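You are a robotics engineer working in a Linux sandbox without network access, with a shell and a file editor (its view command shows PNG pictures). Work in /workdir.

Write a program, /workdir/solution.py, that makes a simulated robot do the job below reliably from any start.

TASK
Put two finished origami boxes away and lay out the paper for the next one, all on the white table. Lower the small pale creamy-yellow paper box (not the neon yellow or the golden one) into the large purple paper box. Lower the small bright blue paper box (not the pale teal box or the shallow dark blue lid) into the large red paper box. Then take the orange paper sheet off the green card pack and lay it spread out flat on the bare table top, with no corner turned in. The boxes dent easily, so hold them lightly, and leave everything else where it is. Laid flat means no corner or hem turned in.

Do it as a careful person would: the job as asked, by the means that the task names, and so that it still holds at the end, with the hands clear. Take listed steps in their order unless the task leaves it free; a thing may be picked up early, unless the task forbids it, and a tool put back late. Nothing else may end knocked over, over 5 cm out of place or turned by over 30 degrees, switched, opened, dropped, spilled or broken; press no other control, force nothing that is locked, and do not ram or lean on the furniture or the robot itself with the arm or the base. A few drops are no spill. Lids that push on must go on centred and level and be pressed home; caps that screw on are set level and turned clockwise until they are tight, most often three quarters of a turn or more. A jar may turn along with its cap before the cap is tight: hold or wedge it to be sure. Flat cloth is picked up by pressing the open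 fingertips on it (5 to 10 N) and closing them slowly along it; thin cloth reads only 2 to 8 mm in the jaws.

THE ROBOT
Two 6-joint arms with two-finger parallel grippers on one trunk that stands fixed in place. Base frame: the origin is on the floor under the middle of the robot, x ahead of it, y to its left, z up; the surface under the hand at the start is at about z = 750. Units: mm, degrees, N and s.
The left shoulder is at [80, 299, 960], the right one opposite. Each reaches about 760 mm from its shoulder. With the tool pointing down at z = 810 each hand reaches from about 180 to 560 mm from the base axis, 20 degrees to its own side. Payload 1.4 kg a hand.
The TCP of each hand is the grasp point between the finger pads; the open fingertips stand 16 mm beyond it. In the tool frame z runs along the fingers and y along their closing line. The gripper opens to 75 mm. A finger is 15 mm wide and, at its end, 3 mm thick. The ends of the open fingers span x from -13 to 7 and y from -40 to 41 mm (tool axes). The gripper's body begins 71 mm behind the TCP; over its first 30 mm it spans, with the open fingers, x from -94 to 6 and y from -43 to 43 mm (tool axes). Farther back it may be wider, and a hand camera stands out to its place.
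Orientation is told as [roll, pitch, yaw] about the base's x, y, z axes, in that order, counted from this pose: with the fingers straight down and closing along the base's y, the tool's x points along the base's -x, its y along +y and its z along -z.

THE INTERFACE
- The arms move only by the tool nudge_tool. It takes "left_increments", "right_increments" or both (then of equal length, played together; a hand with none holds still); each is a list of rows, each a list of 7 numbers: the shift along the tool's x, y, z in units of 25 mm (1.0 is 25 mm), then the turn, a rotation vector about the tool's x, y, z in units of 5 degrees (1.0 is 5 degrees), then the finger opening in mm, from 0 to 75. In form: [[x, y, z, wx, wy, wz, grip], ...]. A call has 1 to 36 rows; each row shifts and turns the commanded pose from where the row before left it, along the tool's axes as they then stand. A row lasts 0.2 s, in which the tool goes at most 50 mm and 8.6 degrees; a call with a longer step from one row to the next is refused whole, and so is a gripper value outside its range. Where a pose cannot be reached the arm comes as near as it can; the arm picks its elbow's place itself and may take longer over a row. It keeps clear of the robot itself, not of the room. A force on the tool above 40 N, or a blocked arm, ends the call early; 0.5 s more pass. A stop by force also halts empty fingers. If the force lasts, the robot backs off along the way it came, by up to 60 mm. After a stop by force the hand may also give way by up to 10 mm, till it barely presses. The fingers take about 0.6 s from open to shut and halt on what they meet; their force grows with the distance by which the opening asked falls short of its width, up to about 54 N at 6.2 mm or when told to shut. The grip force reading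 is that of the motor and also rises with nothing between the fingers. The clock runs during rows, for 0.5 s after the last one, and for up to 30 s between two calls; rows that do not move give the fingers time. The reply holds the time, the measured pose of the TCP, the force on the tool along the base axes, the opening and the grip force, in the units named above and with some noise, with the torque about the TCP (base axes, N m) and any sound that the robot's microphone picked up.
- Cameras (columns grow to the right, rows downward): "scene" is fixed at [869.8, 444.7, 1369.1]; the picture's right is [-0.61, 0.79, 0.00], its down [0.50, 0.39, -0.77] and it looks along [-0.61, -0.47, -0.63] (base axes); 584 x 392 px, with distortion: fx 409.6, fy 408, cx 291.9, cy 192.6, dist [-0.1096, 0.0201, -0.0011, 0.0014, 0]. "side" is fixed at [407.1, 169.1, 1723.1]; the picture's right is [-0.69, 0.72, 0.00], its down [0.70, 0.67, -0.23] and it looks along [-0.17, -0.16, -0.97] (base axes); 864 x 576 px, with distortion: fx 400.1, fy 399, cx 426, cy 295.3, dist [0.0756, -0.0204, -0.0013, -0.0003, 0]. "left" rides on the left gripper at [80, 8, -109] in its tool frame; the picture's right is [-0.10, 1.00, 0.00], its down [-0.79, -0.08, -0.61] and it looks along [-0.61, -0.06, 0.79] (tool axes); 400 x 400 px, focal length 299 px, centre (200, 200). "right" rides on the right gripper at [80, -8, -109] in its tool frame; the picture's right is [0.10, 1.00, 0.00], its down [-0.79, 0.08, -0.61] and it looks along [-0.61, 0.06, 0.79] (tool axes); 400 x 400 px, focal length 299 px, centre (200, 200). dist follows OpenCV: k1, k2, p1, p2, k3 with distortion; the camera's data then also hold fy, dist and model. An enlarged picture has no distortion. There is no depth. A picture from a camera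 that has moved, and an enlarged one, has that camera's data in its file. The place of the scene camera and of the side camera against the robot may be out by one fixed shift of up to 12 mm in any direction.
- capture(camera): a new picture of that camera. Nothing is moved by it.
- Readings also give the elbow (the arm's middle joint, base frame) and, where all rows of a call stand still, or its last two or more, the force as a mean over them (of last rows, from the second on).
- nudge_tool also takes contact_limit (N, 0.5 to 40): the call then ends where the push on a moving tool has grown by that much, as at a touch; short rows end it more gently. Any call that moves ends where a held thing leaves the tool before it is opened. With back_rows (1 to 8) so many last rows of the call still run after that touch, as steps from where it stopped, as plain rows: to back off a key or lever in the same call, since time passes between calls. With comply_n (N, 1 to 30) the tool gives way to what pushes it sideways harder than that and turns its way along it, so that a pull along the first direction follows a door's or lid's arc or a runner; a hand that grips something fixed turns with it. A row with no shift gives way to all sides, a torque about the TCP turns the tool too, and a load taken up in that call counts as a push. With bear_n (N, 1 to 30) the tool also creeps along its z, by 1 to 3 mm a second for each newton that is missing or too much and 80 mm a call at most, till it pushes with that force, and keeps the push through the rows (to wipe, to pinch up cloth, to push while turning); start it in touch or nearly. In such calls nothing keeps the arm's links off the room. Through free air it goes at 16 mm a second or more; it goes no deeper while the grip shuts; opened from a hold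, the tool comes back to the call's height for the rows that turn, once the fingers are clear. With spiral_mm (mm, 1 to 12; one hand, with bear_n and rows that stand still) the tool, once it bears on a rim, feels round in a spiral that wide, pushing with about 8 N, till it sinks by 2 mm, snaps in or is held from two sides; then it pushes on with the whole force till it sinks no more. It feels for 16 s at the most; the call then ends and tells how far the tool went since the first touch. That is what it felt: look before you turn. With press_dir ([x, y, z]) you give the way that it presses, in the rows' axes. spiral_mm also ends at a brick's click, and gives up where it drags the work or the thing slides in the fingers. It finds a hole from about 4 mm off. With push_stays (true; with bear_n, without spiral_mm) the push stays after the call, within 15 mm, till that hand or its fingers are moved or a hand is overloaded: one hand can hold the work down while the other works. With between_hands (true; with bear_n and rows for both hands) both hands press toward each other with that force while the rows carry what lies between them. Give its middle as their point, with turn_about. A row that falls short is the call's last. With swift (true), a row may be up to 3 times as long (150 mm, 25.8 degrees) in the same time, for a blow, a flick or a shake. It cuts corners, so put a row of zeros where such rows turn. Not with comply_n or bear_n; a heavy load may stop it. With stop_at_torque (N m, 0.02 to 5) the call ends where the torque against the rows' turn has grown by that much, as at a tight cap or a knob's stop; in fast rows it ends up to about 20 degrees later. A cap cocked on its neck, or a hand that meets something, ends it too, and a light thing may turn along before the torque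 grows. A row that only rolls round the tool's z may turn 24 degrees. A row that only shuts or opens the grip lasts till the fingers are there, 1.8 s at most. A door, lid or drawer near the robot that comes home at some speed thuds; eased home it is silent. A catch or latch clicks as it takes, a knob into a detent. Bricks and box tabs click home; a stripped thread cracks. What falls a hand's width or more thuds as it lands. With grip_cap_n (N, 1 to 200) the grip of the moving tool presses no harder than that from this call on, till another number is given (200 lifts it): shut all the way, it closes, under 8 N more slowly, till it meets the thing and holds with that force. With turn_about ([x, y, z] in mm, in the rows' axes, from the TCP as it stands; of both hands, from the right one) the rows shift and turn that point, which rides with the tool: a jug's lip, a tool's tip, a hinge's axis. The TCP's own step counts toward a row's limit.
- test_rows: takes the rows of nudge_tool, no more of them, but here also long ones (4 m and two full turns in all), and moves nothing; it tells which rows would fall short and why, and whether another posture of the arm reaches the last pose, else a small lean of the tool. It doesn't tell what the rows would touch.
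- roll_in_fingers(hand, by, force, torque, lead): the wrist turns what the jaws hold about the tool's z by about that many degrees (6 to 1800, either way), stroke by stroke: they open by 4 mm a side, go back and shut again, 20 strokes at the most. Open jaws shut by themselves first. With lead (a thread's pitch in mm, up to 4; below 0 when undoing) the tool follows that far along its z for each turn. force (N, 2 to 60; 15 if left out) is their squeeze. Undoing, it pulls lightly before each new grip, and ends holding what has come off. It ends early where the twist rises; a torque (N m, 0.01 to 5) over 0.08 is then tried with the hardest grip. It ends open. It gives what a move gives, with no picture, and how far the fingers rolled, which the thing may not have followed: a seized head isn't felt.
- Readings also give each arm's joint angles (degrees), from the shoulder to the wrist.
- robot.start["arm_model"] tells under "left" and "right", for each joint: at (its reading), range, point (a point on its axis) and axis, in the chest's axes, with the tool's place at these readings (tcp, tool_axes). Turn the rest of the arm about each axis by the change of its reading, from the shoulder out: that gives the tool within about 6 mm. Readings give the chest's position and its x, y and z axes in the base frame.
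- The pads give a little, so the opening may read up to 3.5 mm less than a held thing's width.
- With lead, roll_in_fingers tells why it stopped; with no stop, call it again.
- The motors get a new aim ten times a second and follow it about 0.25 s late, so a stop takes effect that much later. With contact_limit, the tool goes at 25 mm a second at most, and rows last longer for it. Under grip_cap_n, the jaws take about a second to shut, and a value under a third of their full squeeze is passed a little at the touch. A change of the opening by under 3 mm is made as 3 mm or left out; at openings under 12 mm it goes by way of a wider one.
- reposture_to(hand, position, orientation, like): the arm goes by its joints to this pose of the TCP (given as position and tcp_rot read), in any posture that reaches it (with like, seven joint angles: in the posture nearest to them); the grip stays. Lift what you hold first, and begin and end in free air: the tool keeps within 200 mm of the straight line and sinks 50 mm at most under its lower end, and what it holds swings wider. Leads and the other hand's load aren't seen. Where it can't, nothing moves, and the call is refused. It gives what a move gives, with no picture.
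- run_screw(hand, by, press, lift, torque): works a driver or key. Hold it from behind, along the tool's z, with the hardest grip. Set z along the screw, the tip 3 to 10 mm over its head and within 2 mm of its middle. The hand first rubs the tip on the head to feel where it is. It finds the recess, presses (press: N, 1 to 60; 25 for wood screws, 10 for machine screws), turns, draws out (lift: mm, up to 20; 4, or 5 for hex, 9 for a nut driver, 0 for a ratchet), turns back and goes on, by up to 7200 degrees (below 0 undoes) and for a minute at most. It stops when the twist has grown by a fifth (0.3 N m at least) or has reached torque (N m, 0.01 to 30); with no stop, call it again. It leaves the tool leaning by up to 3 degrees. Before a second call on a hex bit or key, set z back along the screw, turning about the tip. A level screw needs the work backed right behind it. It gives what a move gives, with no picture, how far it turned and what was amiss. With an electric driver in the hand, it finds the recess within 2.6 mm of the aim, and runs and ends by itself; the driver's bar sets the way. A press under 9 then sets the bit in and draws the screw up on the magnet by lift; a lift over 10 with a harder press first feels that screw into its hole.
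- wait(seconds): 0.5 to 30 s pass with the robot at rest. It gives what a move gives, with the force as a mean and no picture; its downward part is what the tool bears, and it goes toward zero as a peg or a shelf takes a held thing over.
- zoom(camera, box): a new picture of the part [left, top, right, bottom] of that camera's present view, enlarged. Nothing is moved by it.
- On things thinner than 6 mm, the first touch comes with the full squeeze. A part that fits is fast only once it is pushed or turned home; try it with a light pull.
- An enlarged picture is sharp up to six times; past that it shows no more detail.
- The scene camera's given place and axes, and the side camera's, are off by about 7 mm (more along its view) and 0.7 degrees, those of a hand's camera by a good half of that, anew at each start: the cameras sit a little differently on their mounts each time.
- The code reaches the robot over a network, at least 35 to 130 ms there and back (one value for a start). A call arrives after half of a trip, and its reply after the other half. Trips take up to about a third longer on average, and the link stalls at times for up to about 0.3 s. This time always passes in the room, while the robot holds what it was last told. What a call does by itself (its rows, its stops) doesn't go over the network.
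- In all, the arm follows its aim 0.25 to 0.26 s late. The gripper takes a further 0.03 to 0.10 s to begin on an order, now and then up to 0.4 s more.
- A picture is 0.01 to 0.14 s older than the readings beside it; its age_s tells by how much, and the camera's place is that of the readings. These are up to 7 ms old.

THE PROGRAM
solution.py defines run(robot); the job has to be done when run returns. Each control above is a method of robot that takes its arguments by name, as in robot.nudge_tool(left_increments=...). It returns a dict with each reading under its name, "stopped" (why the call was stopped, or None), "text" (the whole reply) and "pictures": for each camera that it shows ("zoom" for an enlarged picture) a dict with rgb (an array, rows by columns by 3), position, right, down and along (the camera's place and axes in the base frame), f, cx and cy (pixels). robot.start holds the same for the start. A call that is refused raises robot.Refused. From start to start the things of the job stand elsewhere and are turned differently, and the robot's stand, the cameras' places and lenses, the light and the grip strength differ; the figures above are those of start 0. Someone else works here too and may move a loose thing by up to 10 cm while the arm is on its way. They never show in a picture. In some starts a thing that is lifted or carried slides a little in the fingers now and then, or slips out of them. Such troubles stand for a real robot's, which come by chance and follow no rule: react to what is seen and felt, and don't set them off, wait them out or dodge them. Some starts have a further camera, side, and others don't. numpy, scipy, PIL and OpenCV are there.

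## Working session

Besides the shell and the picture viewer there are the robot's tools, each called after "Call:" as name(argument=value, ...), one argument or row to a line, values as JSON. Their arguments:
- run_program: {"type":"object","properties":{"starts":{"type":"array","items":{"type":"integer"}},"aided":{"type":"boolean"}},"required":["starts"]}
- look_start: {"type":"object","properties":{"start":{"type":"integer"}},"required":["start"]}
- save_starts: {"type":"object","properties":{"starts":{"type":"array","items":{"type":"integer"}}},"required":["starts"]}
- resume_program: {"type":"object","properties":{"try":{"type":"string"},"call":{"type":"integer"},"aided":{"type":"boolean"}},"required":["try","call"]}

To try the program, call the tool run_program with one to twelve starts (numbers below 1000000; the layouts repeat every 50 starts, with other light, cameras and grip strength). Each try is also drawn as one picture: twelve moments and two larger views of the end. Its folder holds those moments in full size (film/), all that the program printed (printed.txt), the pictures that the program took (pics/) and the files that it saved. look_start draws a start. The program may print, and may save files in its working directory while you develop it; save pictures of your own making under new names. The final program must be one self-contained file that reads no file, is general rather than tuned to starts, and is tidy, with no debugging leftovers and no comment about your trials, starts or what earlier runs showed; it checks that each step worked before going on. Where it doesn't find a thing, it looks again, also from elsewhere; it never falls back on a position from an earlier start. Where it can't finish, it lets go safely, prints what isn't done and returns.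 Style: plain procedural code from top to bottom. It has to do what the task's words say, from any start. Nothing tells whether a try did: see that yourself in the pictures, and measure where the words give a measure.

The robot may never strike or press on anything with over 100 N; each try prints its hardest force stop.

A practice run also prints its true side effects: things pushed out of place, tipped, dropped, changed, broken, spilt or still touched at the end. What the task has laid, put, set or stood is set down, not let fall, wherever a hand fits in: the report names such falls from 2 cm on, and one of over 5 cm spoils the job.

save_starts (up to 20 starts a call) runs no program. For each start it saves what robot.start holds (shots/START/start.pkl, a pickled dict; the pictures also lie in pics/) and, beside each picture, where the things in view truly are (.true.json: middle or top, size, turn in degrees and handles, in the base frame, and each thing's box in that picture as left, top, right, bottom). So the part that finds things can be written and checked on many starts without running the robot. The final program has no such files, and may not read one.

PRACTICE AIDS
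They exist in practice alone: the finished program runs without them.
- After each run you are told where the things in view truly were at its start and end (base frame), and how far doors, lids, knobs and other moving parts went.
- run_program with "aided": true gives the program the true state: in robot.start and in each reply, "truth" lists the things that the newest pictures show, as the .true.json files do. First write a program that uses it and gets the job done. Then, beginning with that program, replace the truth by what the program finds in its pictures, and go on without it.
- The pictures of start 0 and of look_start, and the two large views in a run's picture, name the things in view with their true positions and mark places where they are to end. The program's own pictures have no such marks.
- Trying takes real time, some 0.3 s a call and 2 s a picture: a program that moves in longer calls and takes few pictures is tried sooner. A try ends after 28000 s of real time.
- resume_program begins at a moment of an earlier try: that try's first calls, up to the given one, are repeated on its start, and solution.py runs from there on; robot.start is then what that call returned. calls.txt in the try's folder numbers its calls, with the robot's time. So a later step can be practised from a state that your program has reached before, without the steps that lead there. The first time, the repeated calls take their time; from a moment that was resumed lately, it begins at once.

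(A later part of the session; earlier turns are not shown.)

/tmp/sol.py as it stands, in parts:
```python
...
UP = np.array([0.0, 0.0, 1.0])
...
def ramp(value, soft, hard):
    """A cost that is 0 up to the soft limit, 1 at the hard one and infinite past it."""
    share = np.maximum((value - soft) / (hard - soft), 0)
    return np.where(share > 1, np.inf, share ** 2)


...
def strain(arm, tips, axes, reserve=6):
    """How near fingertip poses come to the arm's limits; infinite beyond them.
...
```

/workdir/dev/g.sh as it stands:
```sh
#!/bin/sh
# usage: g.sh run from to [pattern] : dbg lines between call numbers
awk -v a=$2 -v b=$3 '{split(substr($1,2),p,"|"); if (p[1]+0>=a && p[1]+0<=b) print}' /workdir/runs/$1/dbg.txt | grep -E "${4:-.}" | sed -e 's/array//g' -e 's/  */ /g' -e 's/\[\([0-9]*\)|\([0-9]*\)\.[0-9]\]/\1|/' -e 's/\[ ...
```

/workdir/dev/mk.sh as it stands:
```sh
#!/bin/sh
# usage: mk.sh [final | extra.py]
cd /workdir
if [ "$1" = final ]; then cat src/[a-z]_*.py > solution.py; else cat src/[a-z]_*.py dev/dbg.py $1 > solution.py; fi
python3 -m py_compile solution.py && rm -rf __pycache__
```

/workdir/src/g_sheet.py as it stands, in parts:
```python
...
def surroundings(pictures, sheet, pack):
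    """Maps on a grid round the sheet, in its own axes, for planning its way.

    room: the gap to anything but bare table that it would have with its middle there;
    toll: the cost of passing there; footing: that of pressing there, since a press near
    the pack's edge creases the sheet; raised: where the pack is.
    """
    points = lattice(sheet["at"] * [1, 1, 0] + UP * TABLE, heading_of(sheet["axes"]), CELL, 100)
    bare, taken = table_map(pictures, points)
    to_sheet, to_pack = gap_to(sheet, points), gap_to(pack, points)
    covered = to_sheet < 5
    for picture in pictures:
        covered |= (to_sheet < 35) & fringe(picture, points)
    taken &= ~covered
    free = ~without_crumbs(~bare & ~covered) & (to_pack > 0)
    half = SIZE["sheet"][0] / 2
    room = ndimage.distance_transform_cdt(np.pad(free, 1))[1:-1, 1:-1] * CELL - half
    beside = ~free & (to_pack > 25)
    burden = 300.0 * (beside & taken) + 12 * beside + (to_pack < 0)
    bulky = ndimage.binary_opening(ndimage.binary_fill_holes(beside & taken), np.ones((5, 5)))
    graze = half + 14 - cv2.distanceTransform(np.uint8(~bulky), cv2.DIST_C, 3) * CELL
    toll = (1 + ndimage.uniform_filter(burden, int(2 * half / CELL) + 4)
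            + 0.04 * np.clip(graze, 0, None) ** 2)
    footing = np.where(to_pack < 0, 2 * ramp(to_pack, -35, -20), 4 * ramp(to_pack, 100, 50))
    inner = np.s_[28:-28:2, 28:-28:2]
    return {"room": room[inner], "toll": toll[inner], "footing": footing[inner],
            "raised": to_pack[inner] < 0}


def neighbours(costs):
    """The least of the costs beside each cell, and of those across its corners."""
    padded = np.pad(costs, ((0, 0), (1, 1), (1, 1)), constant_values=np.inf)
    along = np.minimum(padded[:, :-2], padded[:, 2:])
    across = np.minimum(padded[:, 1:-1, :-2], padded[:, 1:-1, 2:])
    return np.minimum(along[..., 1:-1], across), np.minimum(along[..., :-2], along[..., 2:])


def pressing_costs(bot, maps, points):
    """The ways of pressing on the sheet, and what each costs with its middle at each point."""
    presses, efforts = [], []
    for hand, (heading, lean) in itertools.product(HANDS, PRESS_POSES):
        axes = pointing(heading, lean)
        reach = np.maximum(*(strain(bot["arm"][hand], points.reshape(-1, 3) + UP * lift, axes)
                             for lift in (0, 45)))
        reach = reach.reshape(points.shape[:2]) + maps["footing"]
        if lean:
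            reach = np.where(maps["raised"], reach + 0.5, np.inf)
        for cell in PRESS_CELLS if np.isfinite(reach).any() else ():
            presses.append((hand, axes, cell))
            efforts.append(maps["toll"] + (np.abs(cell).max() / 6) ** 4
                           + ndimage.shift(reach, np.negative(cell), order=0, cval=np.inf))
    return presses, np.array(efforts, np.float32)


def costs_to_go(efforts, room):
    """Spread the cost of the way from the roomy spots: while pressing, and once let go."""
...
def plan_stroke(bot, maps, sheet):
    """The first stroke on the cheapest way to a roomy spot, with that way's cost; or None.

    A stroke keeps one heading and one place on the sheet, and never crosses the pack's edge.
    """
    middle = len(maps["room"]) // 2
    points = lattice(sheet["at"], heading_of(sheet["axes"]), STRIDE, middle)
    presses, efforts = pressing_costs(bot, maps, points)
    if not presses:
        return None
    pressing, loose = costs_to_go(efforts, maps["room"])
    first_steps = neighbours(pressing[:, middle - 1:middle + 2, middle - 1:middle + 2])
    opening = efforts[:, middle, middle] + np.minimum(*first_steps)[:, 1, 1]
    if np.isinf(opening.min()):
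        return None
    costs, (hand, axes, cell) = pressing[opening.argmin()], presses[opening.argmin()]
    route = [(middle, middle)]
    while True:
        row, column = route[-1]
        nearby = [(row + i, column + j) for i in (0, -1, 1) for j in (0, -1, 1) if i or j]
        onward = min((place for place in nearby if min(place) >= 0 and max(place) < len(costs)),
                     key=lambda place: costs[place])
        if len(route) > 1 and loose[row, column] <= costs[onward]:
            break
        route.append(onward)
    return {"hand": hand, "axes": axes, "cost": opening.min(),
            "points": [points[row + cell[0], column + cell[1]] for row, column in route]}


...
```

Call:
run_program(
  starts=[4019,4061,4119,4111,4105,4146,4169,4142],
)

```text
start 4019: the program ran to its end; ended at 368 s after 228 calls; force stops 0; side effects: none; picture: runs/046_start4019/film.png
truly, at the start (base frame, mm): pale yellow paper box middle [589.0, -332.0, 788.0], turned -110.0 degrees; purple large paper box middle [626.0, 15.0, 768.0], turned 21.0 degrees; blue paper box middle [565.0, -306.0, 763.0], turned -109.0 degrees; red large paper box middle [452.0, -32.0, 768.0], turned -177.0 degrees; orange paper sheet middle [198.0, -382.0, 763.0], its own corners [[191.0, -276.0, 763.0], [92.0, -389.0, 763.0], [205.0, -488.0, 763.0], [304.0, -374.0, 763.0]], 100% lying open; white craft table top [347.0, -417.0, 750.0], turned -135.0 degrees; sealed card pack middle [198.0, -382.0, 756.0], turned -135.0 degrees; pale green paper sheet middle [403.0, -473.0, 751.0], its own corners [[407.0, -367.0, 752.0], [297.0, -469.0, 754.0], [398.0, -579.0, 750.0], [509.0, -478.0, 750.0]], 100% lying open; pale teal paper box middle [546.0, -529.0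, 788.0], turned -93.0 degrees; neon yellow paper box middle [606.0, -377.0, 763.0], turned -107.0 degrees; hot pink paper box middle [571.0, -487.0, 763.0], turned -152.0 degrees; green paper box middle [514.0, -559.0, 763.0], turned -166.0 degrees; golden yellow paper box middle [441.0, -627.0, 763.0], turned -180.0 degrees
truly, at the end (base frame, mm): pale yellow paper box middle [616.0, 21.0, 764.0], turned -66.0 degrees; purple large paper box middle [615.0, 17.0, 768.0], turned 26.0 degrees; blue paper box middle [445.0, -40.0, 764.0], turned -88.0 degrees; red large paper box middle [443.0, -34.0, 768.0], turned -178.0 degrees; orange paper sheet middle [392.0, -196.0, 750.0], its own corners [[335.0, -106.0, 750.0], [302.0, -252.0, 750.0], [448.0, -285.0, 750.0], [482.0, -139.0, 750.0]], 100% lying open; white craft table top [347.0, -417.0, 750.0], turned -135.0 degrees; sealed card pack middle [198.0, -382.0, 756.0], turned -135.0 degrees; pale green paper sheet middle [403.0, -473.0, 751.0], its own corners [[407.0, -367.0, 752.0], [297.0, -469.0, 754.0], [398.0, -579.0, 750.0], [509.0, -478.0, 750.0]], 100% lying open; bone folder middle [195.0, -696.0, 753.0], turned -51.0 degrees; golden yellow paper box middle [441.0, -627.0, 763.0], turned -180.0 degrees; pale teal paper box middle [546.0, -529.0, 788.0], turned -93.0 degrees; green paper box middle [514.0, -559.0, 763.0], turned -166.0 degrees; hot pink paper box middle [571.0, -487.0, 763.0], turned -152.0 degrees
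The left hand: stopped in row 7 (left hand): the held thing left the tool; the commanded pose is now the measured one

start 4061: the program ran to its end; ended at 560 s after 277 calls; force stops 0; side effects: none; picture: runs/046_start4061/film.png
truly, at the start (base frame, mm): pale yellow paper box middle [554.0, -297.0, 788.0], turned -110.0 degrees; purple large paper box middle [395.0, -115.0, 768.0], turned 154.0 degrees; blue paper box middle [530.0, -271.0, 763.0], turned -109.0 degrees; red large paper box middle [218.0, -150.0, 768.0], turned -41.0 degrees; orange paper sheet middle [163.0, -346.0, 763.0], its own corners [[155.0, -241.0, 763.0], [57.0, -354.0, 763.0], [170.0, -452.0, 763.0], [268.0, -339.0, 763.0]], 100% lying open; white craft table top [311.0, -382.0, 750.0], turned -135.0 degrees; pale green paper sheet middle [367.0, -438.0, 751.0], its own corners [[372.0, -332.0, 752.0], [262.0, -434.0, 754.0], [363.0, -544.0, 750.0], [473.0, -443.0, 750.0]], 100% lying open; sealed card pack middle [163.0, -346.0, 756.0], turned -135.0 degrees; pale teal paper box middle [511.0, -494.0, 788.0], turned -93.0 degrees; green paper box middle [478.0, -524.0, 763.0], turned -166.0 degrees; hot pink paper box middle [536.0, -452.0, 763.0], turned -152.0 degrees; golden yellow paper box middle [405.0, -592.0, 763.0], turned -180.0 degrees; neon yellow paper box middle [571.0, -342.0, 763.0], turned -107.0 degrees; bone folder middle [159.0, -661.0, 753.0], turned -51.0 degrees; coat button middle [594.0, -156.0, 752.0], turned -106.0 degrees; coat button middle [651.0, -212.0, 752.0], turned -48.0 degrees
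truly, at the end (base frame, mm): pale yellow paper box middle [391.0, -118.0, 764.0], turned -26.0 degrees; purple large paper box middle [397.0, -117.0, 768.0], turned 155.0 degrees; blue paper box middle [219.0, -149.0, 764.0], turned -42.0 degrees; red large paper box middle [218.0, -150.0, 768.0], turned -41.0 degrees; orange paper sheet middle [170.0, -433.0, 760.0], its own corners [[164.0, -327.0, 763.0], [65.0, -440.0, 763.0], [176.0, -538.0, 750.0], [275.0, -425.0, 750.0]], 100% lying open; white craft table top [311.0, -382.0, 750.0], turned -135.0 degrees; pale green paper sheet middle [367.0, -438.0, 751.0], its own corners [[372.0, -332.0, 752.0], [262.0, -434.0, 754.0], [363.0, -544.0, 750.0], [473.0, -443.0, 750.0]], 100% lying open; sealed card pack middle [163.0, -347.0, 756.0], turned -135.0 degrees; golden yellow paper box middle [405.0, -592.0, 763.0], turned -180.0 degrees; pale teal paper box middle [511.0, -494.0, 788.0], turned -93.0 degrees; bone folder middle [159.0, -661.0, 753.0], turned -51.0 degrees; green paper box middle [478.0, -524.0, 763.0], turned -166.0 degrees; hot pink paper box middle [536.0, -452.0, 763.0], turned -152.0 degrees; neon yellow paper box middle [571.0, -342.0, 763.0], turned -107.0 degrees
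The right hand: stopped in row 6 (right hand): the held thing left the tool; the commanded pose is now the measured one
Not done: the orange sheet does not lie flat on the bare table.

start 4119: the program ran to its end; ended at 308 s after 193 calls; force stops 0; side effects: none; picture: runs/046_start4119/film.png
truly, at the start (base frame, mm): pale yellow paper box middle [589.0, -332.0, 788.0], turned -110.0 degrees; purple large paper box middle [626.0, 15.0, 768.0], turned 21.0 degrees; blue paper box middle [565.0, -306.0, 763.0], turned -109.0 degrees; red large paper box middle [452.0, -32.0, 768.0], turned -177.0 degrees; orange paper sheet middle [198.0, -382.0, 763.0], its own corners [[191.0, -276.0, 763.0], [92.0, -389.0, 763.0], [205.0, -488.0, 763.0], [304.0, -374.0, 763.0]], 100% lying open; white craft table top [346.0, -417.0, 750.0], turned -135.0 degrees; sealed card pack middle [198.0, -382.0, 756.0], turned -135.0 degrees; pale green paper sheet middle [403.0, -473.0, 751.0], its own corners [[407.0, -367.0, 752.0], [297.0, -469.0, 754.0], [398.0, -579.0, 750.0], [509.0, -478.0, 750.0]], 100% lying open; neon yellow paper box middle [606.0, -377.0, 763.0], turned -107.0 degrees; pale teal paper box middle [546.0, -529.0, 788.0], turned -93.0 degrees; coat button middle [629.0, -191.0, 752.0], turned -106.0 degrees; hot pink paper box middle [571.0, -487.0, 763.0], turned -152.0 degrees; green paper box middle [514.0, -559.0, 763.0], turned -166.0 degrees
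truly, at the end (base frame, mm): pale yellow paper box middle [613.0, 21.0, 764.0], turned -66.0 degrees; purple large paper box middle [612.0, 19.0, 768.0], turned 27.0 degrees; blue paper box middle [446.0, -40.0, 764.0], turned -88.0 degrees; red large paper box middle [445.0, -34.0, 768.0], turned -178.0 degrees; orange paper sheet middle [370.0, -227.0, 750.0], its own corners [[357.0, -121.0, 750.0], [265.0, -240.0, 750.0], [383.0, -332.0, 750.0], [476.0, -214.0, 750.0]], 100% lying open; white craft table top [346.0, -417.0, 750.0], turned -135.0 degrees; sealed card pack middle [198.0, -382.0, 756.0], turned -135.0 degrees; pale green paper sheet middle [403.0, -473.0, 751.0], its own corners [[407.0, -367.0, 752.0], [297.0, -469.0, 754.0], [398.0, -579.0, 750.0], [509.0, -478.0, 750.0]], 100% lying open; bone folder middle [194.0, -697.0, 753.0], turned -51.0 degrees; golden yellow paper box middle [440.0, -627.0, 763.0], turned -180.0 degrees; pale teal paper box middle [546.0, -529.0, 788.0], turned -93.0 degrees; green paper box middle [514.0, -559.0, 763.0], turned -166.0 degrees; hot pink paper box middle [571.0, -487.0, 763.0], turned -152.0 degrees

start 4111: the program ran to its end; ended at 400 s after 192 calls; force stops 0; side effects: none; picture: runs/046_start4111/film.png
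truly, at the start (base frame, mm): pale yellow paper box middle [554.0, -297.0, 788.0], turned -110.0 degrees; purple large paper box middle [395.0, -115.0, 768.0], turned 154.0 degrees; blue paper box middle [530.0, -271.0, 763.0], turned -109.0 degrees; red large paper box middle [218.0, -150.0, 768.0], turned -41.0 degrees; orange paper sheet middle [163.0, -346.0, 763.0], its own corners [[155.0, -241.0, 763.0], [57.0, -354.0, 763.0], [170.0, -452.0, 763.0], [268.0, -339.0, 763.0]], 100% lying open; white craft table top [311.0, -382.0, 750.0], turned -135.0 degrees; pale green paper sheet middle [367.0, -438.0, 751.0], its own corners [[372.0, -332.0, 752.0], [262.0, -434.0, 754.0], [363.0, -544.0, 750.0], [473.0, -443.0, 750.0]], 100% lying open; sealed card pack middle [163.0, -346.0, 756.0], turned -135.0 degrees; pale teal paper box middle [511.0, -494.0, 788.0], turned -93.0 degrees; green paper box middle [478.0, -524.0, 763.0], turned -166.0 degrees; hot pink paper box middle [536.0, -452.0, 763.0], turned -152.0 degrees; neon yellow paper box middle [571.0, -342.0, 763.0], turned -107.0 degrees; golden yellow paper box middle [405.0, -592.0, 763.0], turned -180.0 degrees; bone folder middle [159.0, -661.0, 753.0], turned -51.0 degrees; coat button middle [594.0, -156.0, 752.0], turned -106.0 degrees; coat button middle [619.0, -95.0, 752.0], turned -69.0 degrees
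truly, at the end (base frame, mm): pale yellow paper box middle [389.0, -118.0, 764.0], turned -27.0 degrees; purple large paper box middle [397.0, -117.0, 768.0], turned 155.0 degrees; blue paper box middle [216.0, -149.0, 764.0], turned -43.0 degrees; red large paper box middle [221.0, -151.0, 768.0], turned -42.0 degrees; orange paper sheet middle [221.0, -552.0, 750.0], its own corners [[208.0, -447.0, 750.0], [115.0, -564.0, 750.0], [233.0, -658.0, 750.0], [326.0, -540.0, 750.0]], 100% lying open; white craft table top [311.0, -382.0, 750.0], turned -135.0 degrees; sealed card pack middle [163.0, -347.0, 756.0], turned -135.0 degrees; pale green paper sheet middle [367.0, -438.0, 751.0], its own corners [[372.0, -332.0, 752.0], [262.0, -434.0, 754.0], [363.0, -544.0, 750.0], [473.0, -443.0, 750.0]], 100% lying open; golden yellow paper box middle [405.0, -592.0, 763.0], turned -180.0 degrees; pale teal paper box middle [511.0, -494.0, 788.0], turned -93.0 degrees; bone folder middle [159.0, -661.0, 753.0], turned -51.0 degrees; green paper box middle [478.0, -524.0, 763.0], turned -166.0 degrees; hot pink paper box middle [536.0, -452.0, 763.0], turned -152.0 degrees; neon yellow paper box middle [571.0, -342.0, 763.0], turned -107.0 degrees
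The right hand: stopped in row 6 (right hand): the held thing left the tool; the commanded pose is now the measured one
The right hand: stopped in row 1 (right hand): the held thing left the tool; the commanded pose is now the measured one
The right hand: stopped in row 2 (right hand): the held thing left the tool; the commanded pose is now the measured one

start 4105: the program ran to its end; ended at 375 s after 220 calls; force stops 0; side effects: none; picture: runs/046_start4105/film.png
truly, at the start (base frame, mm): pale yellow paper box middle [624.0, -297.0, 788.0], turned -110.0 degrees; purple large paper box middle [660.0, 17.0, 768.0], turned -11.0 degrees; blue paper box middle [600.0, -271.0, 763.0], turned -109.0 degrees; red large paper box middle [455.0, -37.0, 768.0], turned -178.0 degrees; orange paper sheet middle [233.0, -346.0, 763.0], its own corners [[226.0, -241.0, 763.0], [128.0, -354.0, 763.0], [241.0, -452.0, 763.0], [339.0, -339.0, 763.0]], 100% lying open; white craft table top [382.0, -382.0, 750.0], turned -135.0 degrees; sealed card pack middle [233.0, -346.0, 756.0], turned -135.0 degrees; pale green paper sheet middle [438.0, -438.0, 751.0], its own corners [[443.0, -332.0, 752.0], [332.0, -434.0, 754.0], [434.0, -544.0, 750.0], [544.0, -443.0, 750.0]], 100% lying open; pale teal paper box middle [582.0, -494.0, 788.0], turned -93.0 degrees; bone folder middle [230.0, -661.0, 753.0], turned -51.0 degrees; golden yellow paper box middle [476.0, -592.0, 763.0], turned -180.0 degrees; green paper box middle [549.0, -524.0, 763.0], turned -166.0 degrees; hot pink paper box middle [606.0, -452.0, 763.0], turned -152.0 degrees; neon yellow paper box middle [642.0, -342.0, 763.0], turned -107.0 degrees
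truly, at the end (base frame, mm): pale yellow paper box middle [661.0, 14.0, 764.0], turned -12.0 degrees; purple large paper box middle [659.0, 19.0, 768.0], turned -12.0 degrees; blue paper box middle [453.0, -40.0, 764.0], turned -87.0 degrees; red large paper box middle [453.0, -41.0, 768.0], turned -176.0 degrees; orange paper sheet middle [517.0, -236.0, 750.0], its own corners [[516.0, -130.0, 750.0], [411.0, -236.0, 750.0], [517.0, -342.0, 750.0], [623.0, -235.0, 750.0]], 100% lying open; white craft table top [382.0, -382.0, 750.0], turned -135.0 degrees; sealed card pack middle [233.0, -346.0, 756.0], turned -135.0 degrees; pale green paper sheet middle [438.0, -438.0, 751.0], its own corners [[443.0, -332.0, 752.0], [332.0, -434.0, 754.0], [434.0, -544.0, 750.0], [544.0, -443.0, 750.0]], 100% lying open; bone folder middle [230.0, -661.0, 753.0], turned -51.0 degrees; golden yellow paper box middle [476.0, -592.0, 763.0], turned -180.0 degrees; green paper box middle [549.0, -524.0, 763.0], turned -166.0 degrees; pale teal paper box middle [582.0, -494.0, 788.0], turned -93.0 degrees

start 4146: the program ran to its end; ended at 684 s after 335 calls; force stops 0; side effects: none; picture: runs/046_start4146/film.png
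truly, at the start (base frame, mm): pale yellow paper box middle [554.0, -226.0, 788.0], turned -110.0 degrees; purple large paper box middle [566.0, 234.0, 768.0], turned -110.0 degrees; blue paper box middle [530.0, -200.0, 763.0], turned -109.0 degrees; red large paper box middle [356.0, -34.0, 768.0], turned 80.0 degrees; orange paper sheet middle [163.0, -276.0, 763.0], its own corners [[155.0, -170.0, 763.0], [57.0, -283.0, 763.0], [170.0, -382.0, 763.0], [268.0, -268.0, 763.0]], 100% lying open; white craft table top [311.0, -311.0, 750.0], turned -135.0 degrees; pale green paper sheet middle [367.0, -367.0, 751.0], its own corners [[372.0, -261.0, 752.0], [262.0, -363.0, 754.0], [363.0, -473.0, 750.0], [473.0, -372.0, 750.0]], 100% lying open; sealed card pack middle [163.0, -276.0, 756.0], turned -135.0 degrees; pale teal paper box middle [511.0, -423.0, 788.0], turned -93.0 degrees; neon yellow paper box middle [571.0, -271.0, 763.0], turned -107.0 degrees; hot pink paper box middle [536.0, -381.0, 763.0], turned -152.0 degrees; green paper box middle [478.0, -453.0, 763.0], turned -166.0 degrees; golden yellow paper box middle [405.0, -521.0, 763.0], turned -180.0 degrees; coat button middle [594.0, -85.0, 752.0], turned -106.0 degrees; coat button middle [651.0, -141.0, 752.0], turned -48.0 degrees; coat button middle [619.0, -25.0, 752.0], turned -69.0 degrees
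truly, at the end (base frame, mm): pale yellow paper box middle [564.0, 237.0, 764.0], turned -19.0 degrees; purple large paper box middle [566.0, 234.0, 768.0], turned -110.0 degrees; blue paper box middle [357.0, -36.0, 764.0], turned -101.0 degrees; red large paper box middle [353.0, -34.0, 768.0], turned 80.0 degrees; orange paper sheet middle [240.0, -485.0, 750.0], its own corners [[248.0, -379.0, 750.0], [134.0, -476.0, 750.0], [232.0, -590.0, 750.0], [346.0, -493.0, 750.0]], 100% lying open; white craft table top [311.0, -311.0, 750.0], turned -135.0 degrees; pale green paper sheet middle [367.0, -367.0, 751.0], its own corners [[372.0, -261.0, 752.0], [262.0, -363.0, 754.0], [363.0, -473.0, 750.0], [473.0, -372.0, 750.0]], 100% lying open; golden yellow paper box middle [405.0, -521.0, 763.0], turned -180.0 degrees; sealed card pack middle [163.0, -276.0, 756.0], turned -135.0 degrees; bone folder middle [159.0, -590.0, 753.0], turned -51.0 degrees; green paper box middle [478.0, -453.0, 763.0], turned -166.0 degrees; pale teal paper box middle [511.0, -423.0, 788.0], turned -93.0 degrees; rubber stamp middle [248.0, -742.0, 789.0], turned -125.0 degrees; hot pink paper box middle [536.0, -381.0, 763.0], turned -152.0 degrees; white paper lid middle [530.0, -615.0, 759.0], turned -144.0 degrees; glue stick cap middle [347.0, -813.0, 830.0], turned -135.0 degrees

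start 4169: the program ran to its end; ended at 571 s after 339 calls; force stops 0; side effects: none; picture: runs/046_start4169/film.png
truly, at the start (base frame, mm): pale yellow paper box middle [589.0, -332.0, 788.0], turned -110.0 degrees; purple large paper box middle [626.0, 15.0, 768.0], turned 21.0 degrees; blue paper box middle [565.0, -306.0, 763.0], turned -109.0 degrees; red large paper box middle [452.0, -32.0, 768.0], turned -177.0 degrees; orange paper sheet middle [198.0, -382.0, 763.0], its own corners [[191.0, -276.0, 763.0], [92.0, -389.0, 763.0], [205.0, -488.0, 763.0], [304.0, -374.0, 763.0]], 100% lying open; white craft table top [346.0, -417.0, 750.0], turned -135.0 degrees; sealed card pack middle [198.0, -382.0, 756.0], turned -135.0 degrees; pale green paper sheet middle [403.0, -473.0, 751.0], its own corners [[407.0, -367.0, 752.0], [297.0, -469.0, 754.0], [398.0, -579.0, 750.0], [509.0, -478.0, 750.0]], 100% lying open; neon yellow paper box middle [606.0, -377.0, 763.0], turned -107.0 degrees; coat button middle [629.0, -191.0, 752.0], turned -106.0 degrees; pale teal paper box middle [546.0, -529.0, 788.0], turned -93.0 degrees; hot pink paper box middle [571.0, -487.0, 763.0], turned -152.0 degrees; green paper box middle [514.0, -559.0, 763.0], turned -166.0 degrees; coat button middle [654.0, -131.0, 752.0], turned -69.0 degrees
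truly, at the end (base frame, mm): pale yellow paper box middle [617.0, 17.0, 764.0], turned -67.0 degrees; purple large paper box middle [613.0, 15.0, 768.0], turned 27.0 degrees; blue paper box middle [444.0, -40.0, 764.0], turned -89.0 degrees; red large paper box middle [443.0, -35.0, 768.0], turned -179.0 degrees; orange paper sheet middle [325.0, -192.0, 750.0], its own corners [[316.0, -86.0, 750.0], [219.0, -201.0, 750.0], [334.0, -297.0, 750.0], [431.0, -183.0, 750.0]], 100% lying open; white craft table top [346.0, -417.0, 750.0], turned -135.0 degrees; sealed card pack middle [198.0, -382.0, 756.0], turned -135.0 degrees; pale green paper sheet middle [403.0, -473.0, 751.0], its own corners [[407.0, -367.0, 752.0], [297.0, -469.0, 754.0], [398.0, -579.0, 750.0], [509.0, -478.0, 750.0]], 100% lying open; bone folder middle [194.0, -697.0, 753.0], turned -51.0 degrees; golden yellow paper box middle [440.0, -627.0, 763.0], turned -180.0 degrees; pale teal paper box middle [546.0, -529.0, 788.0], turned -93.0 degrees; green paper box middle [514.0, -559.0, 763.0], turned -166.0 degrees; hot pink paper box middle [571.0, -487.0, 763.0], turned -152.0 degrees

start 4142: the program ran to its end; ended at 380 s after 221 calls; force stops 0; side effects: none; picture: runs/046_start4142/film.png
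truly, at the start (base frame, mm): pale yellow paper box middle [589.0, -262.0, 788.0], turned -110.0 degrees; purple large paper box middle [655.0, 140.0, 768.0], turned 25.0 degrees; blue paper box middle [565.0, -235.0, 763.0], turned -109.0 degrees; red large paper box middle [421.0, -30.0, 768.0], turned 81.0 degrees; orange paper sheet middle [198.0, -311.0, 763.0], its own corners [[191.0, -205.0, 763.0], [92.0, -319.0, 763.0], [205.0, -417.0, 763.0], [304.0, -304.0, 763.0]], 100% lying open; white craft table top [347.0, -346.0, 750.0], turned -135.0 degrees; bone folder middle [195.0, -626.0, 753.0], turned -51.0 degrees; sealed card pack middle [198.0, -311.0, 756.0], turned -135.0 degrees; pale green paper sheet middle [403.0, -403.0, 751.0], its own corners [[407.0, -297.0, 752.0], [297.0, -398.0, 754.0], [398.0, -509.0, 750.0], [509.0, -407.0, 750.0]], 100% lying open; golden yellow paper box middle [441.0, -557.0, 763.0], turned -180.0 degrees; rubber stamp middle [283.0, -778.0, 789.0], turned -125.0 degrees; green paper box middle [514.0, -488.0, 763.0], turned -166.0 degrees; pale teal paper box middle [546.0, -458.0, 788.0], turned -93.0 degrees; ink pad middle [187.0, -851.0, 757.0], turned -135.0 degrees; glue stick cap middle [382.0, -848.0, 830.0], turned -135.0 degrees; glue stick middle [382.0, -848.0, 792.0], turned -135.0 degrees
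truly, at the end (base frame, mm): pale yellow paper box middle [654.0, 141.0, 764.0], turned 23.0 degrees; purple large paper box middle [649.0, 145.0, 768.0], turned 21.0 degrees; blue paper box middle [418.0, -34.0, 764.0], turned -99.0 degrees; red large paper box middle [416.0, -31.0, 768.0], turned 81.0 degrees; orange paper sheet middle [486.0, -197.0, 750.0], its own corners [[477.0, -92.0, 750.0], [380.0, -207.0, 750.0], [495.0, -303.0, 750.0], [592.0, -188.0, 750.0]], 100% lying open; white craft table top [347.0, -346.0, 750.0], turned -135.0 degrees; sealed card pack middle [198.0, -311.0, 756.0], turned -135.0 degrees; pale green paper sheet middle [403.0, -403.0, 751.0], its own corners [[407.0, -297.0, 752.0], [297.0, -398.0, 754.0], [398.0, -509.0, 750.0], [509.0, -407.0, 750.0]], 100% lying open; bone folder middle [195.0, -626.0, 753.0], turned -51.0 degrees; golden yellow paper box middle [441.0, -557.0, 763.0], turned -180.0 degrees; green paper box middle [514.0, -488.0, 763.0], turned -166.0 degrees; pale teal paper box middle [546.0, -458.0, 788.0], turned -93.0 degrees; hot pink paper box middle [571.0, -416.0, 763.0], turned -152.0 degrees; rubber stamp middle [283.0, -778.0, 789.0], turned -125.0 degrees
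```

```bash
cd /workdir && sh dev/g.sh 046_start4061 135 300 "STROKE|MAP|follow|move|find|sight|drag|INSP" 150 | grep -v "1040" | head -90; cat runs/046_start4061/printed.txt | cut -c1-100
```

```text
137| move r [189.8 -354.1 827.8] err [-0.6 0. 0.2] [-0. 0.4 -0.2] 
138| follow #44 sheet [167.5 -399.4 755.5] yaw -42 up [2.5 2.1] m 0.98 s 0.40 
138| STROKE ('right', 0, 25, ([183.5, -341.4, 755.5]), ([185.5, -366.8, 755.5]), 3, 186)
139| move r [183.5 -341.4 800.5] err [1.1 -2.2 -0.6] [0.4 -0.1 0.2] 
140| move r [183.5 -341.4 772.5] err [-0.2 0.2 0.5] [0.1 0.1 0.1] 
142| drag [185.5 -366.8 773.5] at [177.7 -361.1 773.6] [1.0, 26.8, 0.0] [-2.1, 2.6, 4.5]
143| drag [185.5 -366.8 773.6] at [182. -366. 773.4] [1.2, 27.7, 0.2] [-2.7, 2.7, 3.4]
144| drag [185.5 -366.8 773.4] at [184. -367.1 773.6] [1.3, 28.0, 0.3] [-2.5, 1.9, 4.1]
146| move r [184. -367.1 810.] err [0.6 -0.2 0.5] [0.2 -0.3 0.1] 
147| move r [184.6 -367.3 860.] err [-0.8 -0.5 -1.4] [-0.1 0.1 0.1] 
150| find sheet [181.6 -440.7 763.4] yaw -41 up [0.6 0.1] m 0.94 s 0.89 
152| sight #48 scene sheet [174.5 -439. 755.4] yaw -41 up [3.5 -0.8] m 0.95 s 0.90 | pack [169.5 -351.4 750.] yaw 44 up [-0. -0.] m 0.76 s 0.31 
152| sight #48 side None | None
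152| MAP room -75.0 best 37.5
152| STROKE ('right', 0, 25, ([189.7, -380.6, 755.4]), ([183.8, -387.4, 755.4]), 2, 132)
154| move r [189.7 -380.6 825.4] err [0.5 0.5 -0.4] [-0. -0.2 0.3] 
155| follow #49 sheet [159.6 -421.2 771.6] yaw -42 up [5.6 -2.4] m 0.97 s 0.40 
155| STROKE None
156| move r [190.2 -380.1 860.] err [-2.5 0.6 -4.9] [-0.3 0.9 -0.1] 
159| find sheet [181.9 -440.6 763.8] yaw -41 up [0.6 0.1] m 0.94 s 0.90 
161| sight #53 scene sheet [174.6 -439.2 755.4] yaw -41 up [3.4 -0.6] m 0.95 s 0.90 | pack [169.7 -351.5 750.] yaw 44 up [-0. -0.] m 0.77 s 0.31 
161| sight #53 side None | None
161| MAP room -75.0 best 37.5
161| STROKE ('right', 0, 25, ([189.7, -380.7, 755.4]), ([185.6, -412.9, 755.4]), 4, 130)
163| move r [189.7 -380.7 825.4] err [0.7 -0.2 -1.2] [-0. -0.2 0.3] 
164| follow #54 sheet [159.3 -421.8 771.7] yaw -42 up [5.7 -2.7] m 0.97 s 0.40 
164| STROKE None
166| move r [190.4 -380.9 860.] err [0.5 -0.9 0.8] [0.2 0.2 -0.] 
169| find sheet [182. -440.7 763.8] yaw -41 up [0.5 0.1] m 0.94 s 0.90 
171| sight #58 scene sheet [174.9 -439.4 755.4] yaw -41 up [3. -0.1] m 0.95 s 0.90 | pack [169.7 -351.5 750.] yaw 44 up [-0. -0.] m 0.76 s 0.31 
171| sight #58 side None | None
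171| MAP room -75.0 best 37.5
171| STROKE ('right', 0, 25, ([189.9, -381. , 755.4]), ([184. , -387.8, 755.4]), 2, 133)
173| move r [189.9 -381. 825.4] err [-0.9 0.9 -0.3] [-0. -0.1 0.3] 
174| follow #59 sheet [159.5 -421.5 771.5] yaw -41 up [5.8 -2.6] m 0.97 s 0.39 
174| STROKE None
175| move r [189. -380.1 860.] err [-2.6 0.6 -4.6] [-0.1 1.1 -0.3] 
178| find sheet [180.9 -440.5 762.1] yaw -41 up [0.5 0.1] m 0.94 s 0.90 
180| sight #63 scene sheet [174.5 -439. 755.4] yaw -41 up [3.4 -0.8] m 0.96 s 0.90 | pack [169.7 -351.4 750.] yaw 44 up [-0. -0.] m 0.77 s 0.31 
180| sight #63 side None | None
180| MAP room -75.0 best 37.5
180| STROKE ('right', 0, 25, ([189.8, -380.6, 755.4]), ([183.9, -387.4, 755.4]), 2, 133)
182| move r [189.8 -380.6 825.4] err [0.4 0.1 -0.3] [-0.1 0.1 0.3] 
183| follow #64 sheet [159.6 -421.4 771.9] yaw -42 up [5.8 -2.6] m 0.97 s 0.41 
183| STROKE None
184| move r [190.2 -380.5 860.] err [-3.8 1.6 -4.3] [-0.2 0.9 -0.2] 
187| find sheet [181.9 -440.7 763.7] yaw -41 up [0.6 0.1] m 0.94 s 0.89 
189| sight #68 scene sheet [174.6 -439.1 755.4] yaw -41 up [3.4 -0.7] m 0.96 s 0.90 | pack [169.7 -351.5 750.] yaw 44 up [-0. -0.] m 0.76 s 0.31 
189| sight #68 side None | None
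189| MAP room -75.0 best 37.5
189| STROKE ('right', 0, 25, ([189.8, -380.7, 755.4]), ([185.6, -412.9, 755.4]), 4, 130)
191| move r [189.8 -380.7 825.4] err [-1. 0.5 -0.7] [-0.2 0.3 0.1] 
192| follow #69 sheet [159.6 -421.4 771.5] yaw -42 up [5.7 -2.3] m 0.97 s 0.40 
192| STROKE None
193| move r [188.8 -380.1 860.] err [-2.2 1. -3.9] [-0.3 0.8 -0.1] 
196| find sheet [182.1 -440.7 764.] yaw -41 up [0.6 0.1] m 0.94 s 0.89 
198| sight #73 scene sheet [174.7 -439.5 755.4] yaw -41 up [3.1 -0.3] m 0.95 s 0.90 | pack [169.9 -351.8 750.] yaw 45 up [0. 0.] m 0.77 s 0.31 
198| sight #73 side None | None
198| MAP room -75.0 best 37.5
198| STROKE ('right', 0, 25, ([189.8, -381.1, 755.4]), ([185.7, -413.3, 755.4]), 4, 130)
200| move r [189.8 -381.1 825.4] err [-0.6 -0.1 0.4] [0.3 -0. -0.1] 
201| follow #74 sheet [159.4 -421.5 771.2] yaw -41 up [5.9 -2.9] m 0.97 s 0.41 
201| STROKE None
202| move r [189.3 -381.2 860.] err [-2.9 1.2 -4.4] [-0.2 0.9 -0.2] 
205| find sheet [181.5 -440.5 763.1] yaw -41 up [0.5 0.1] m 0.94 s 0.90 
207| sight #78 scene sheet [174.6 -439.1 755.4] yaw -41 up [3.4 -0.7] m 0.96 s 0.90 | pack [169.8 -351.5 750.] yaw 44 up [-0. -0.] m 0.77 s 0.31 
207| sight #78 side None | None
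207| MAP room -75.0 best 37.5
207| STROKE ('right', 0, 25, ([189.7, -380.7, 755.4]), ([185.5, -412.8, 755.4]), 4, 130)
209| move r [189.7 -380.7 825.4] err [-0.3 0. 0.6] [0.1 -0.3 0.2] 
210| follow #79 sheet [159.5 -421.4 771.7] yaw -42 up [5.8 -2.8] m 0.97 s 0.40 
210| STROKE None
211| move r [189.4 -380.6 860.] err [-3. 1.4 -4.8] [-0.3 0.9 -0.1] 
214| find sheet [181. -440.6 762.2] yaw -41 up [0.5 0.1] m 0.94 s 0.90 
216| sight #83 scene sheet [174.5 -439. 755.4] yaw -41 up [3.4 -0.9] m 0.95 s 0.89 | pack [169.7 -351.4 750.] yaw 44 up [-0. -0.] m 0.77 s 0.31 
216| sight #83 side None | None
216| MAP room -75.0 best 37.5
216| STROKE ('right', 0, 25, ([189.8, -380.6, 755.4]), ([185.5, -412.8, 755.4]), 4, 130)
218| move r [189.8 -380.6 825.4] err [-0.4 0.2 0.5] [0.2 0. 0.1] 
219| follow #84 sheet [159.3 -421.7 771.2] yaw -42 up [5.9 -2.5] m 0.97 s 0.40 
219| STROKE None
221| move r [189.4 -380.4 860.] err [0.1 -0.5 0.8] [-0. 0.1 0.1] 
224| find sheet [180.9 -440.5 762.1] yaw -41 up [0.5 0.] m 0.94 s 0.90 
226| sight #88 scene sheet [174.6 -439.1 755.4] yaw -41 up [3.4 -0.7] m 0.95 s 0.90 | pack [169.7 -351.4 750.] yaw 44 up [-0. -0.] m 0.77 s 0.31 
226| sight #88 side None | None
226| MAP room -75.0 best 37.5
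226| STROKE ('right', 0, 25, ([189.7, -380.6, 755.4]), ([185.5, -412.8, 755.4]), 4, 130)
228| move r [189.7 -380.6 825.4] err [-0.4 0.2 0.9] [-0.1 -0.2 0.3] 
229| follow #89 sheet [159.3 -421.5 771.6] yaw -42 up [5.6 -2.6] m 0.97 s 0.40 
229| STROKE None
The right hand: stopped in row 6 (right hand): the held thing left the tool; the commanded pose is n
Not done: the orange sheet does not lie flat on the bare table.
```

```bash
cd /workdir && sh dev/g.sh 046_start4061 85 137 "STROKE|MAP|follow|find|sight|drag|INSP" 150 | grep -v "1040" | head -40; python3 - <<'E'
def sub(path, old, new, n=1):
    s=open(path).read(); assert s.count(old)==n,(path,old,s.count(old)); open(path,'w').write(s.replace(old,new))
sub('src/g_sheet.py','''    toll: the cost of passing there; footing: that of pressing there, since a press near
    the pack's edge creases the sheet; raised: where the pack is.
''','''    toll: the cost of passing there; to_pack: the distance from the pack, below 0 on it.
''')
sub('src/g_sheet.py','''    footing = np.where(to_pack < 0, 2 * ramp(to_pack, -35, -20), 4 * ramp(to_pack, 100, 50))
    inner = np.s_[28:-28:2, 28:-28:2]
    return {"room": room[inner], "toll": toll[inner], "footing": footing[inner],
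            "raised": to_pack[inner] < 0}
''','''    inner = np.s_[28:-28:2, 28:-28:2]
    return {"room": room[inner], "toll": toll[inner], "to_pack": to_pack[inner]}
''')
sub('src/g_sheet.py','''def pressing_costs(bot, maps, points):
    """The ways of pressing on the sheet, and what each costs with its middle at each point."""
    presses, efforts = [], []
''','''def pressing_costs(bot, maps, points, slack):
    """The ways of pressing on the sheet, and what each costs with its middle at each point.

    A press near the pack's edge may crease the sheet. Slack (0 to 1) narrows all margins.
    """
    raised = maps["to_pack"] < 0
    footing = np.where(raised, 2 * ramp(maps["to_pack"], -35, -20 + 8 * slack),
                       4 * ramp(maps["to_pack"], 100, 50 - 20 * slack))
    presses, efforts = [], []
''')
sub('src/g_sheet.py','''        reach = np.maximum(*(strain(bot["arm"][hand], points.reshape(-1, 3) + UP * lift, axes)
                             for lift in (0, 45)))
        reach = reach.reshape(points.shape[:2]) + maps["footing"]
        if lean:
            reach = np.where(maps["raised"], reach + 0.5, np.inf)
''','''        reach = np.maximum(*(strain(bot["arm"][hand], points.reshape(-1, 3) + UP * lift, axes,
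                                    6 - 6 * slack) for lift in (0, 45)))
        reach = reach.reshape(points.shape[:2]) + footing
        if lean:
            reach = np.where(raised, reach + 0.5, np.inf)
''')
sub('src/g_sheet.py','''    presses, efforts = pressing_costs(bot, maps, points)
    if not presses:
        return None
    pressing, loose = costs_to_go(efforts, maps["room"])
    first_steps = neighbours(pressing[:, middle - 1:middle + 2, middle - 1:middle + 2])
    opening = efforts[:, middle, middle] + np.minimum(*first_steps)[:, 1, 1]
    if np.isinf(opening.min()):
        return None
''','''    for slack in (0, 0.5, 1):
        presses, efforts = pressing_costs(bot, maps, points, slack)
        if not presses:
            return None
        pressing, loose = costs_to_go(efforts, maps["room"])
        first_steps = neighbours(pressing[:, middle - 1:middle + 2, middle - 1:middle + 2])
        opening = efforts[:, middle, middle] + np.minimum(*first_steps)[:, 1, 1] + 150 * slack
        if np.isfinite(opening.min()):
            break
    else:
        return None
''')
E
grep -n "footing\|raised" src/*.py dev/dbg.py; sed -n 147,152p runs/046_start4061/calls.txt; cat dev/e10.py | head -20
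```

```text
93| follow #29 red [228.9 -153.9 750.1] yaw -42 up [-0.3 -0.1] m 0.99 s 0.59 
93| follow #29 red [221.7 -144.5 754.2] yaw -41 up [-0.2 0.6] m 0.97 s 0.43 
95| find sheet [172.3 -351.4 764.9] yaw -42 up [0. 0.1] m 0.94 s 0.70 
97| sight #33 scene sheet [170.5 -350.7 762.6] yaw -42 up [0.2 0.5] m 0.95 s 0.71 | pack [170.1 -351.7 750.] yaw 45 up [-0. -0.] m 0.71 s 0.17 
97| sight #33 side None | None
97| MAP room -75.0 best 24.0
97| STROKE ('right', 0, 25, ([186.3, -292.4, 762.6]), ([186.1, -400.8, 762.6]), 10, 195)
100| sight #34 left sheet [161.7 -337.1 762.7] yaw -42 up [-0.1 -1.1] m 0.94 s 0.74 | pack [161.3 -337.9 750.] yaw 45 up [0. -0.] m 0.69 s 0.23 
100| MAP room -75.0 best 24.0
100| STROKE ('right', 0, 25, ([186.3, -292.4, 762.6]), ([186.1, -400.8, 762.6]), 10, 195)
102| sight #36 scene sheet [170.6 -350.7 762.6] yaw -42 up [0.1 0.5] m 0.96 s 0.71 | pack [170.4 -351.7 750.] yaw 45 up [-0. -0.] m 0.74 s 0.16 
102| sight #36 side None | None
102| MAP room -75.0 best 24.0
102| STROKE ('right', 0, 25, ([186.3, -292.4, 762.6]), ([186.1, -400.8, 762.6]), 10, 195)
106| sight #37 right None | None
106| MAP room -75.0 best 24.0
106| STROKE ('right', 0, 25, ([186.3, -292.4, 762.6]), ([186.1, -400.8, 762.6]), 10, 195)
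115| follow #38 sheet [160.2 -345.4 760.5] yaw -42 up [2.3 1.2] m 0.98 s 0.32 
115| STROKE ('right', 0, 25, ([190.2, -311.8, 760.5]), ([199.8, -368.6, 760.5]), 6, 288)
120| drag [199.8 -368.6 773.4] at [191.4 -363.9 773.5] [0.8, 27.3, 0.3] [-1.2, 2.3, 4.3]
121| drag [199.8 -368.6 773.5] at [197.8 -369.9 773.3] [0.6, 27.8, 0.4] [-1.4, 2.2, 4.3]
127| find sheet [180.6 -413.1 765.2] yaw -41 up [0.2 0.1] m 0.95 s 0.83 
129| sight #42 scene sheet [175.2 -412.7 757.8] yaw -41 up [0.5 1.9] m 0.96 s 0.85 | pack [169.9 -351.5 750.] yaw 44 up [-0. -0.] m 0.74 s 0.25 
129| sight #42 side sheet [172.3 -402.7 758.3] yaw -41 up [2.3 0.7] m 0.94 s 0.64 | pack [166.9 -343.1 750.] yaw -45 up [-0. 0.] m 0.71 s 0.22 
129| MAP room -75.0 best 37.5
129| STROKE ('right', 0, 25, ([189.8, -354.1, 757.8]), ([186.9, -399. , 757.8]), 5, 159)
133| sight #43 left None | None
133| MAP room -75.0 best 37.5
133| STROKE ('right', 0, 25, ([189.8, -354.1, 757.8]), ([186.9, -399. , 757.8]), 5, 159)
src/e_plan.py:55:            raised = 3.5 + 27 * np.sin(np.radians(abs(pitch)))
src/e_plan.py:56:            at = seat["at"] + frame[:, 1] * 1.5 * np.sign(hold["at"][1]) + UP * raised
src/g_sheet.py:94:    raised = maps["to_pack"] < 0
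src/g_sheet.py:95:    footing = np.where(raised, 2 * ramp(maps["to_pack"], -35, -20 + 8 * slack),
src/g_sheet.py:102:        reach = reach.reshape(points.shape[:2]) + footing
src/g_sheet.py:104:            reach = np.where(raised, reach + 0.5, np.inf)
147 284.3 s nudge_tool
148 287.3 s nudge_tool
149 287.4 s capture
150 287.6 s capture
151 288.4 s zoom
152 288.5 s zoom

def dev_run(robot):
    start = robot.start
    bot = {"robot": robot, "reading": start, "things": {}, "arm": {h: read_arm(start, h) for h in HANDS}, "grip": {"left": 26, "right": 16.}, "mount": {h: np.zeros(3) for h in HANDS}}
    h = "right"; axes = pointing(-90); rng = np.random.default_rng(1)
    def state():
        look(bot, "scene", [100, 40, 320, 190]); t = DBG["truth"][TRUE_NAMES["sheet"]]; return np.array(t["centre"]), t["top_z"]
    c, _ = state()
    for k in range(30):
        g = (16., 30., 8.)[k // 10]; bot["grip"][h] = g
        p = np.array([238 + rng.uniform(-4, 8), -285 + rng.uniform(-16, 16), 769])
        glide(bot, h, p, axes, 15); ok = True
        for j in range(2): ok = ok and play(bot, h, [[0.0] * 6 + [g]] * 8, bear_n=2)
        t = tool(bot, h)[0]; F = bot["reading"][h + "_force"][2]
        glide(bot, h, t + UP * 14, axes, 10)
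        c2, top = state(); print(g, t, F, "" if ok else "STOP", c2 - c, top); c = c2
```

```bash
cd /workdir && sh dev/mk.sh
```

```text
(no output)
```

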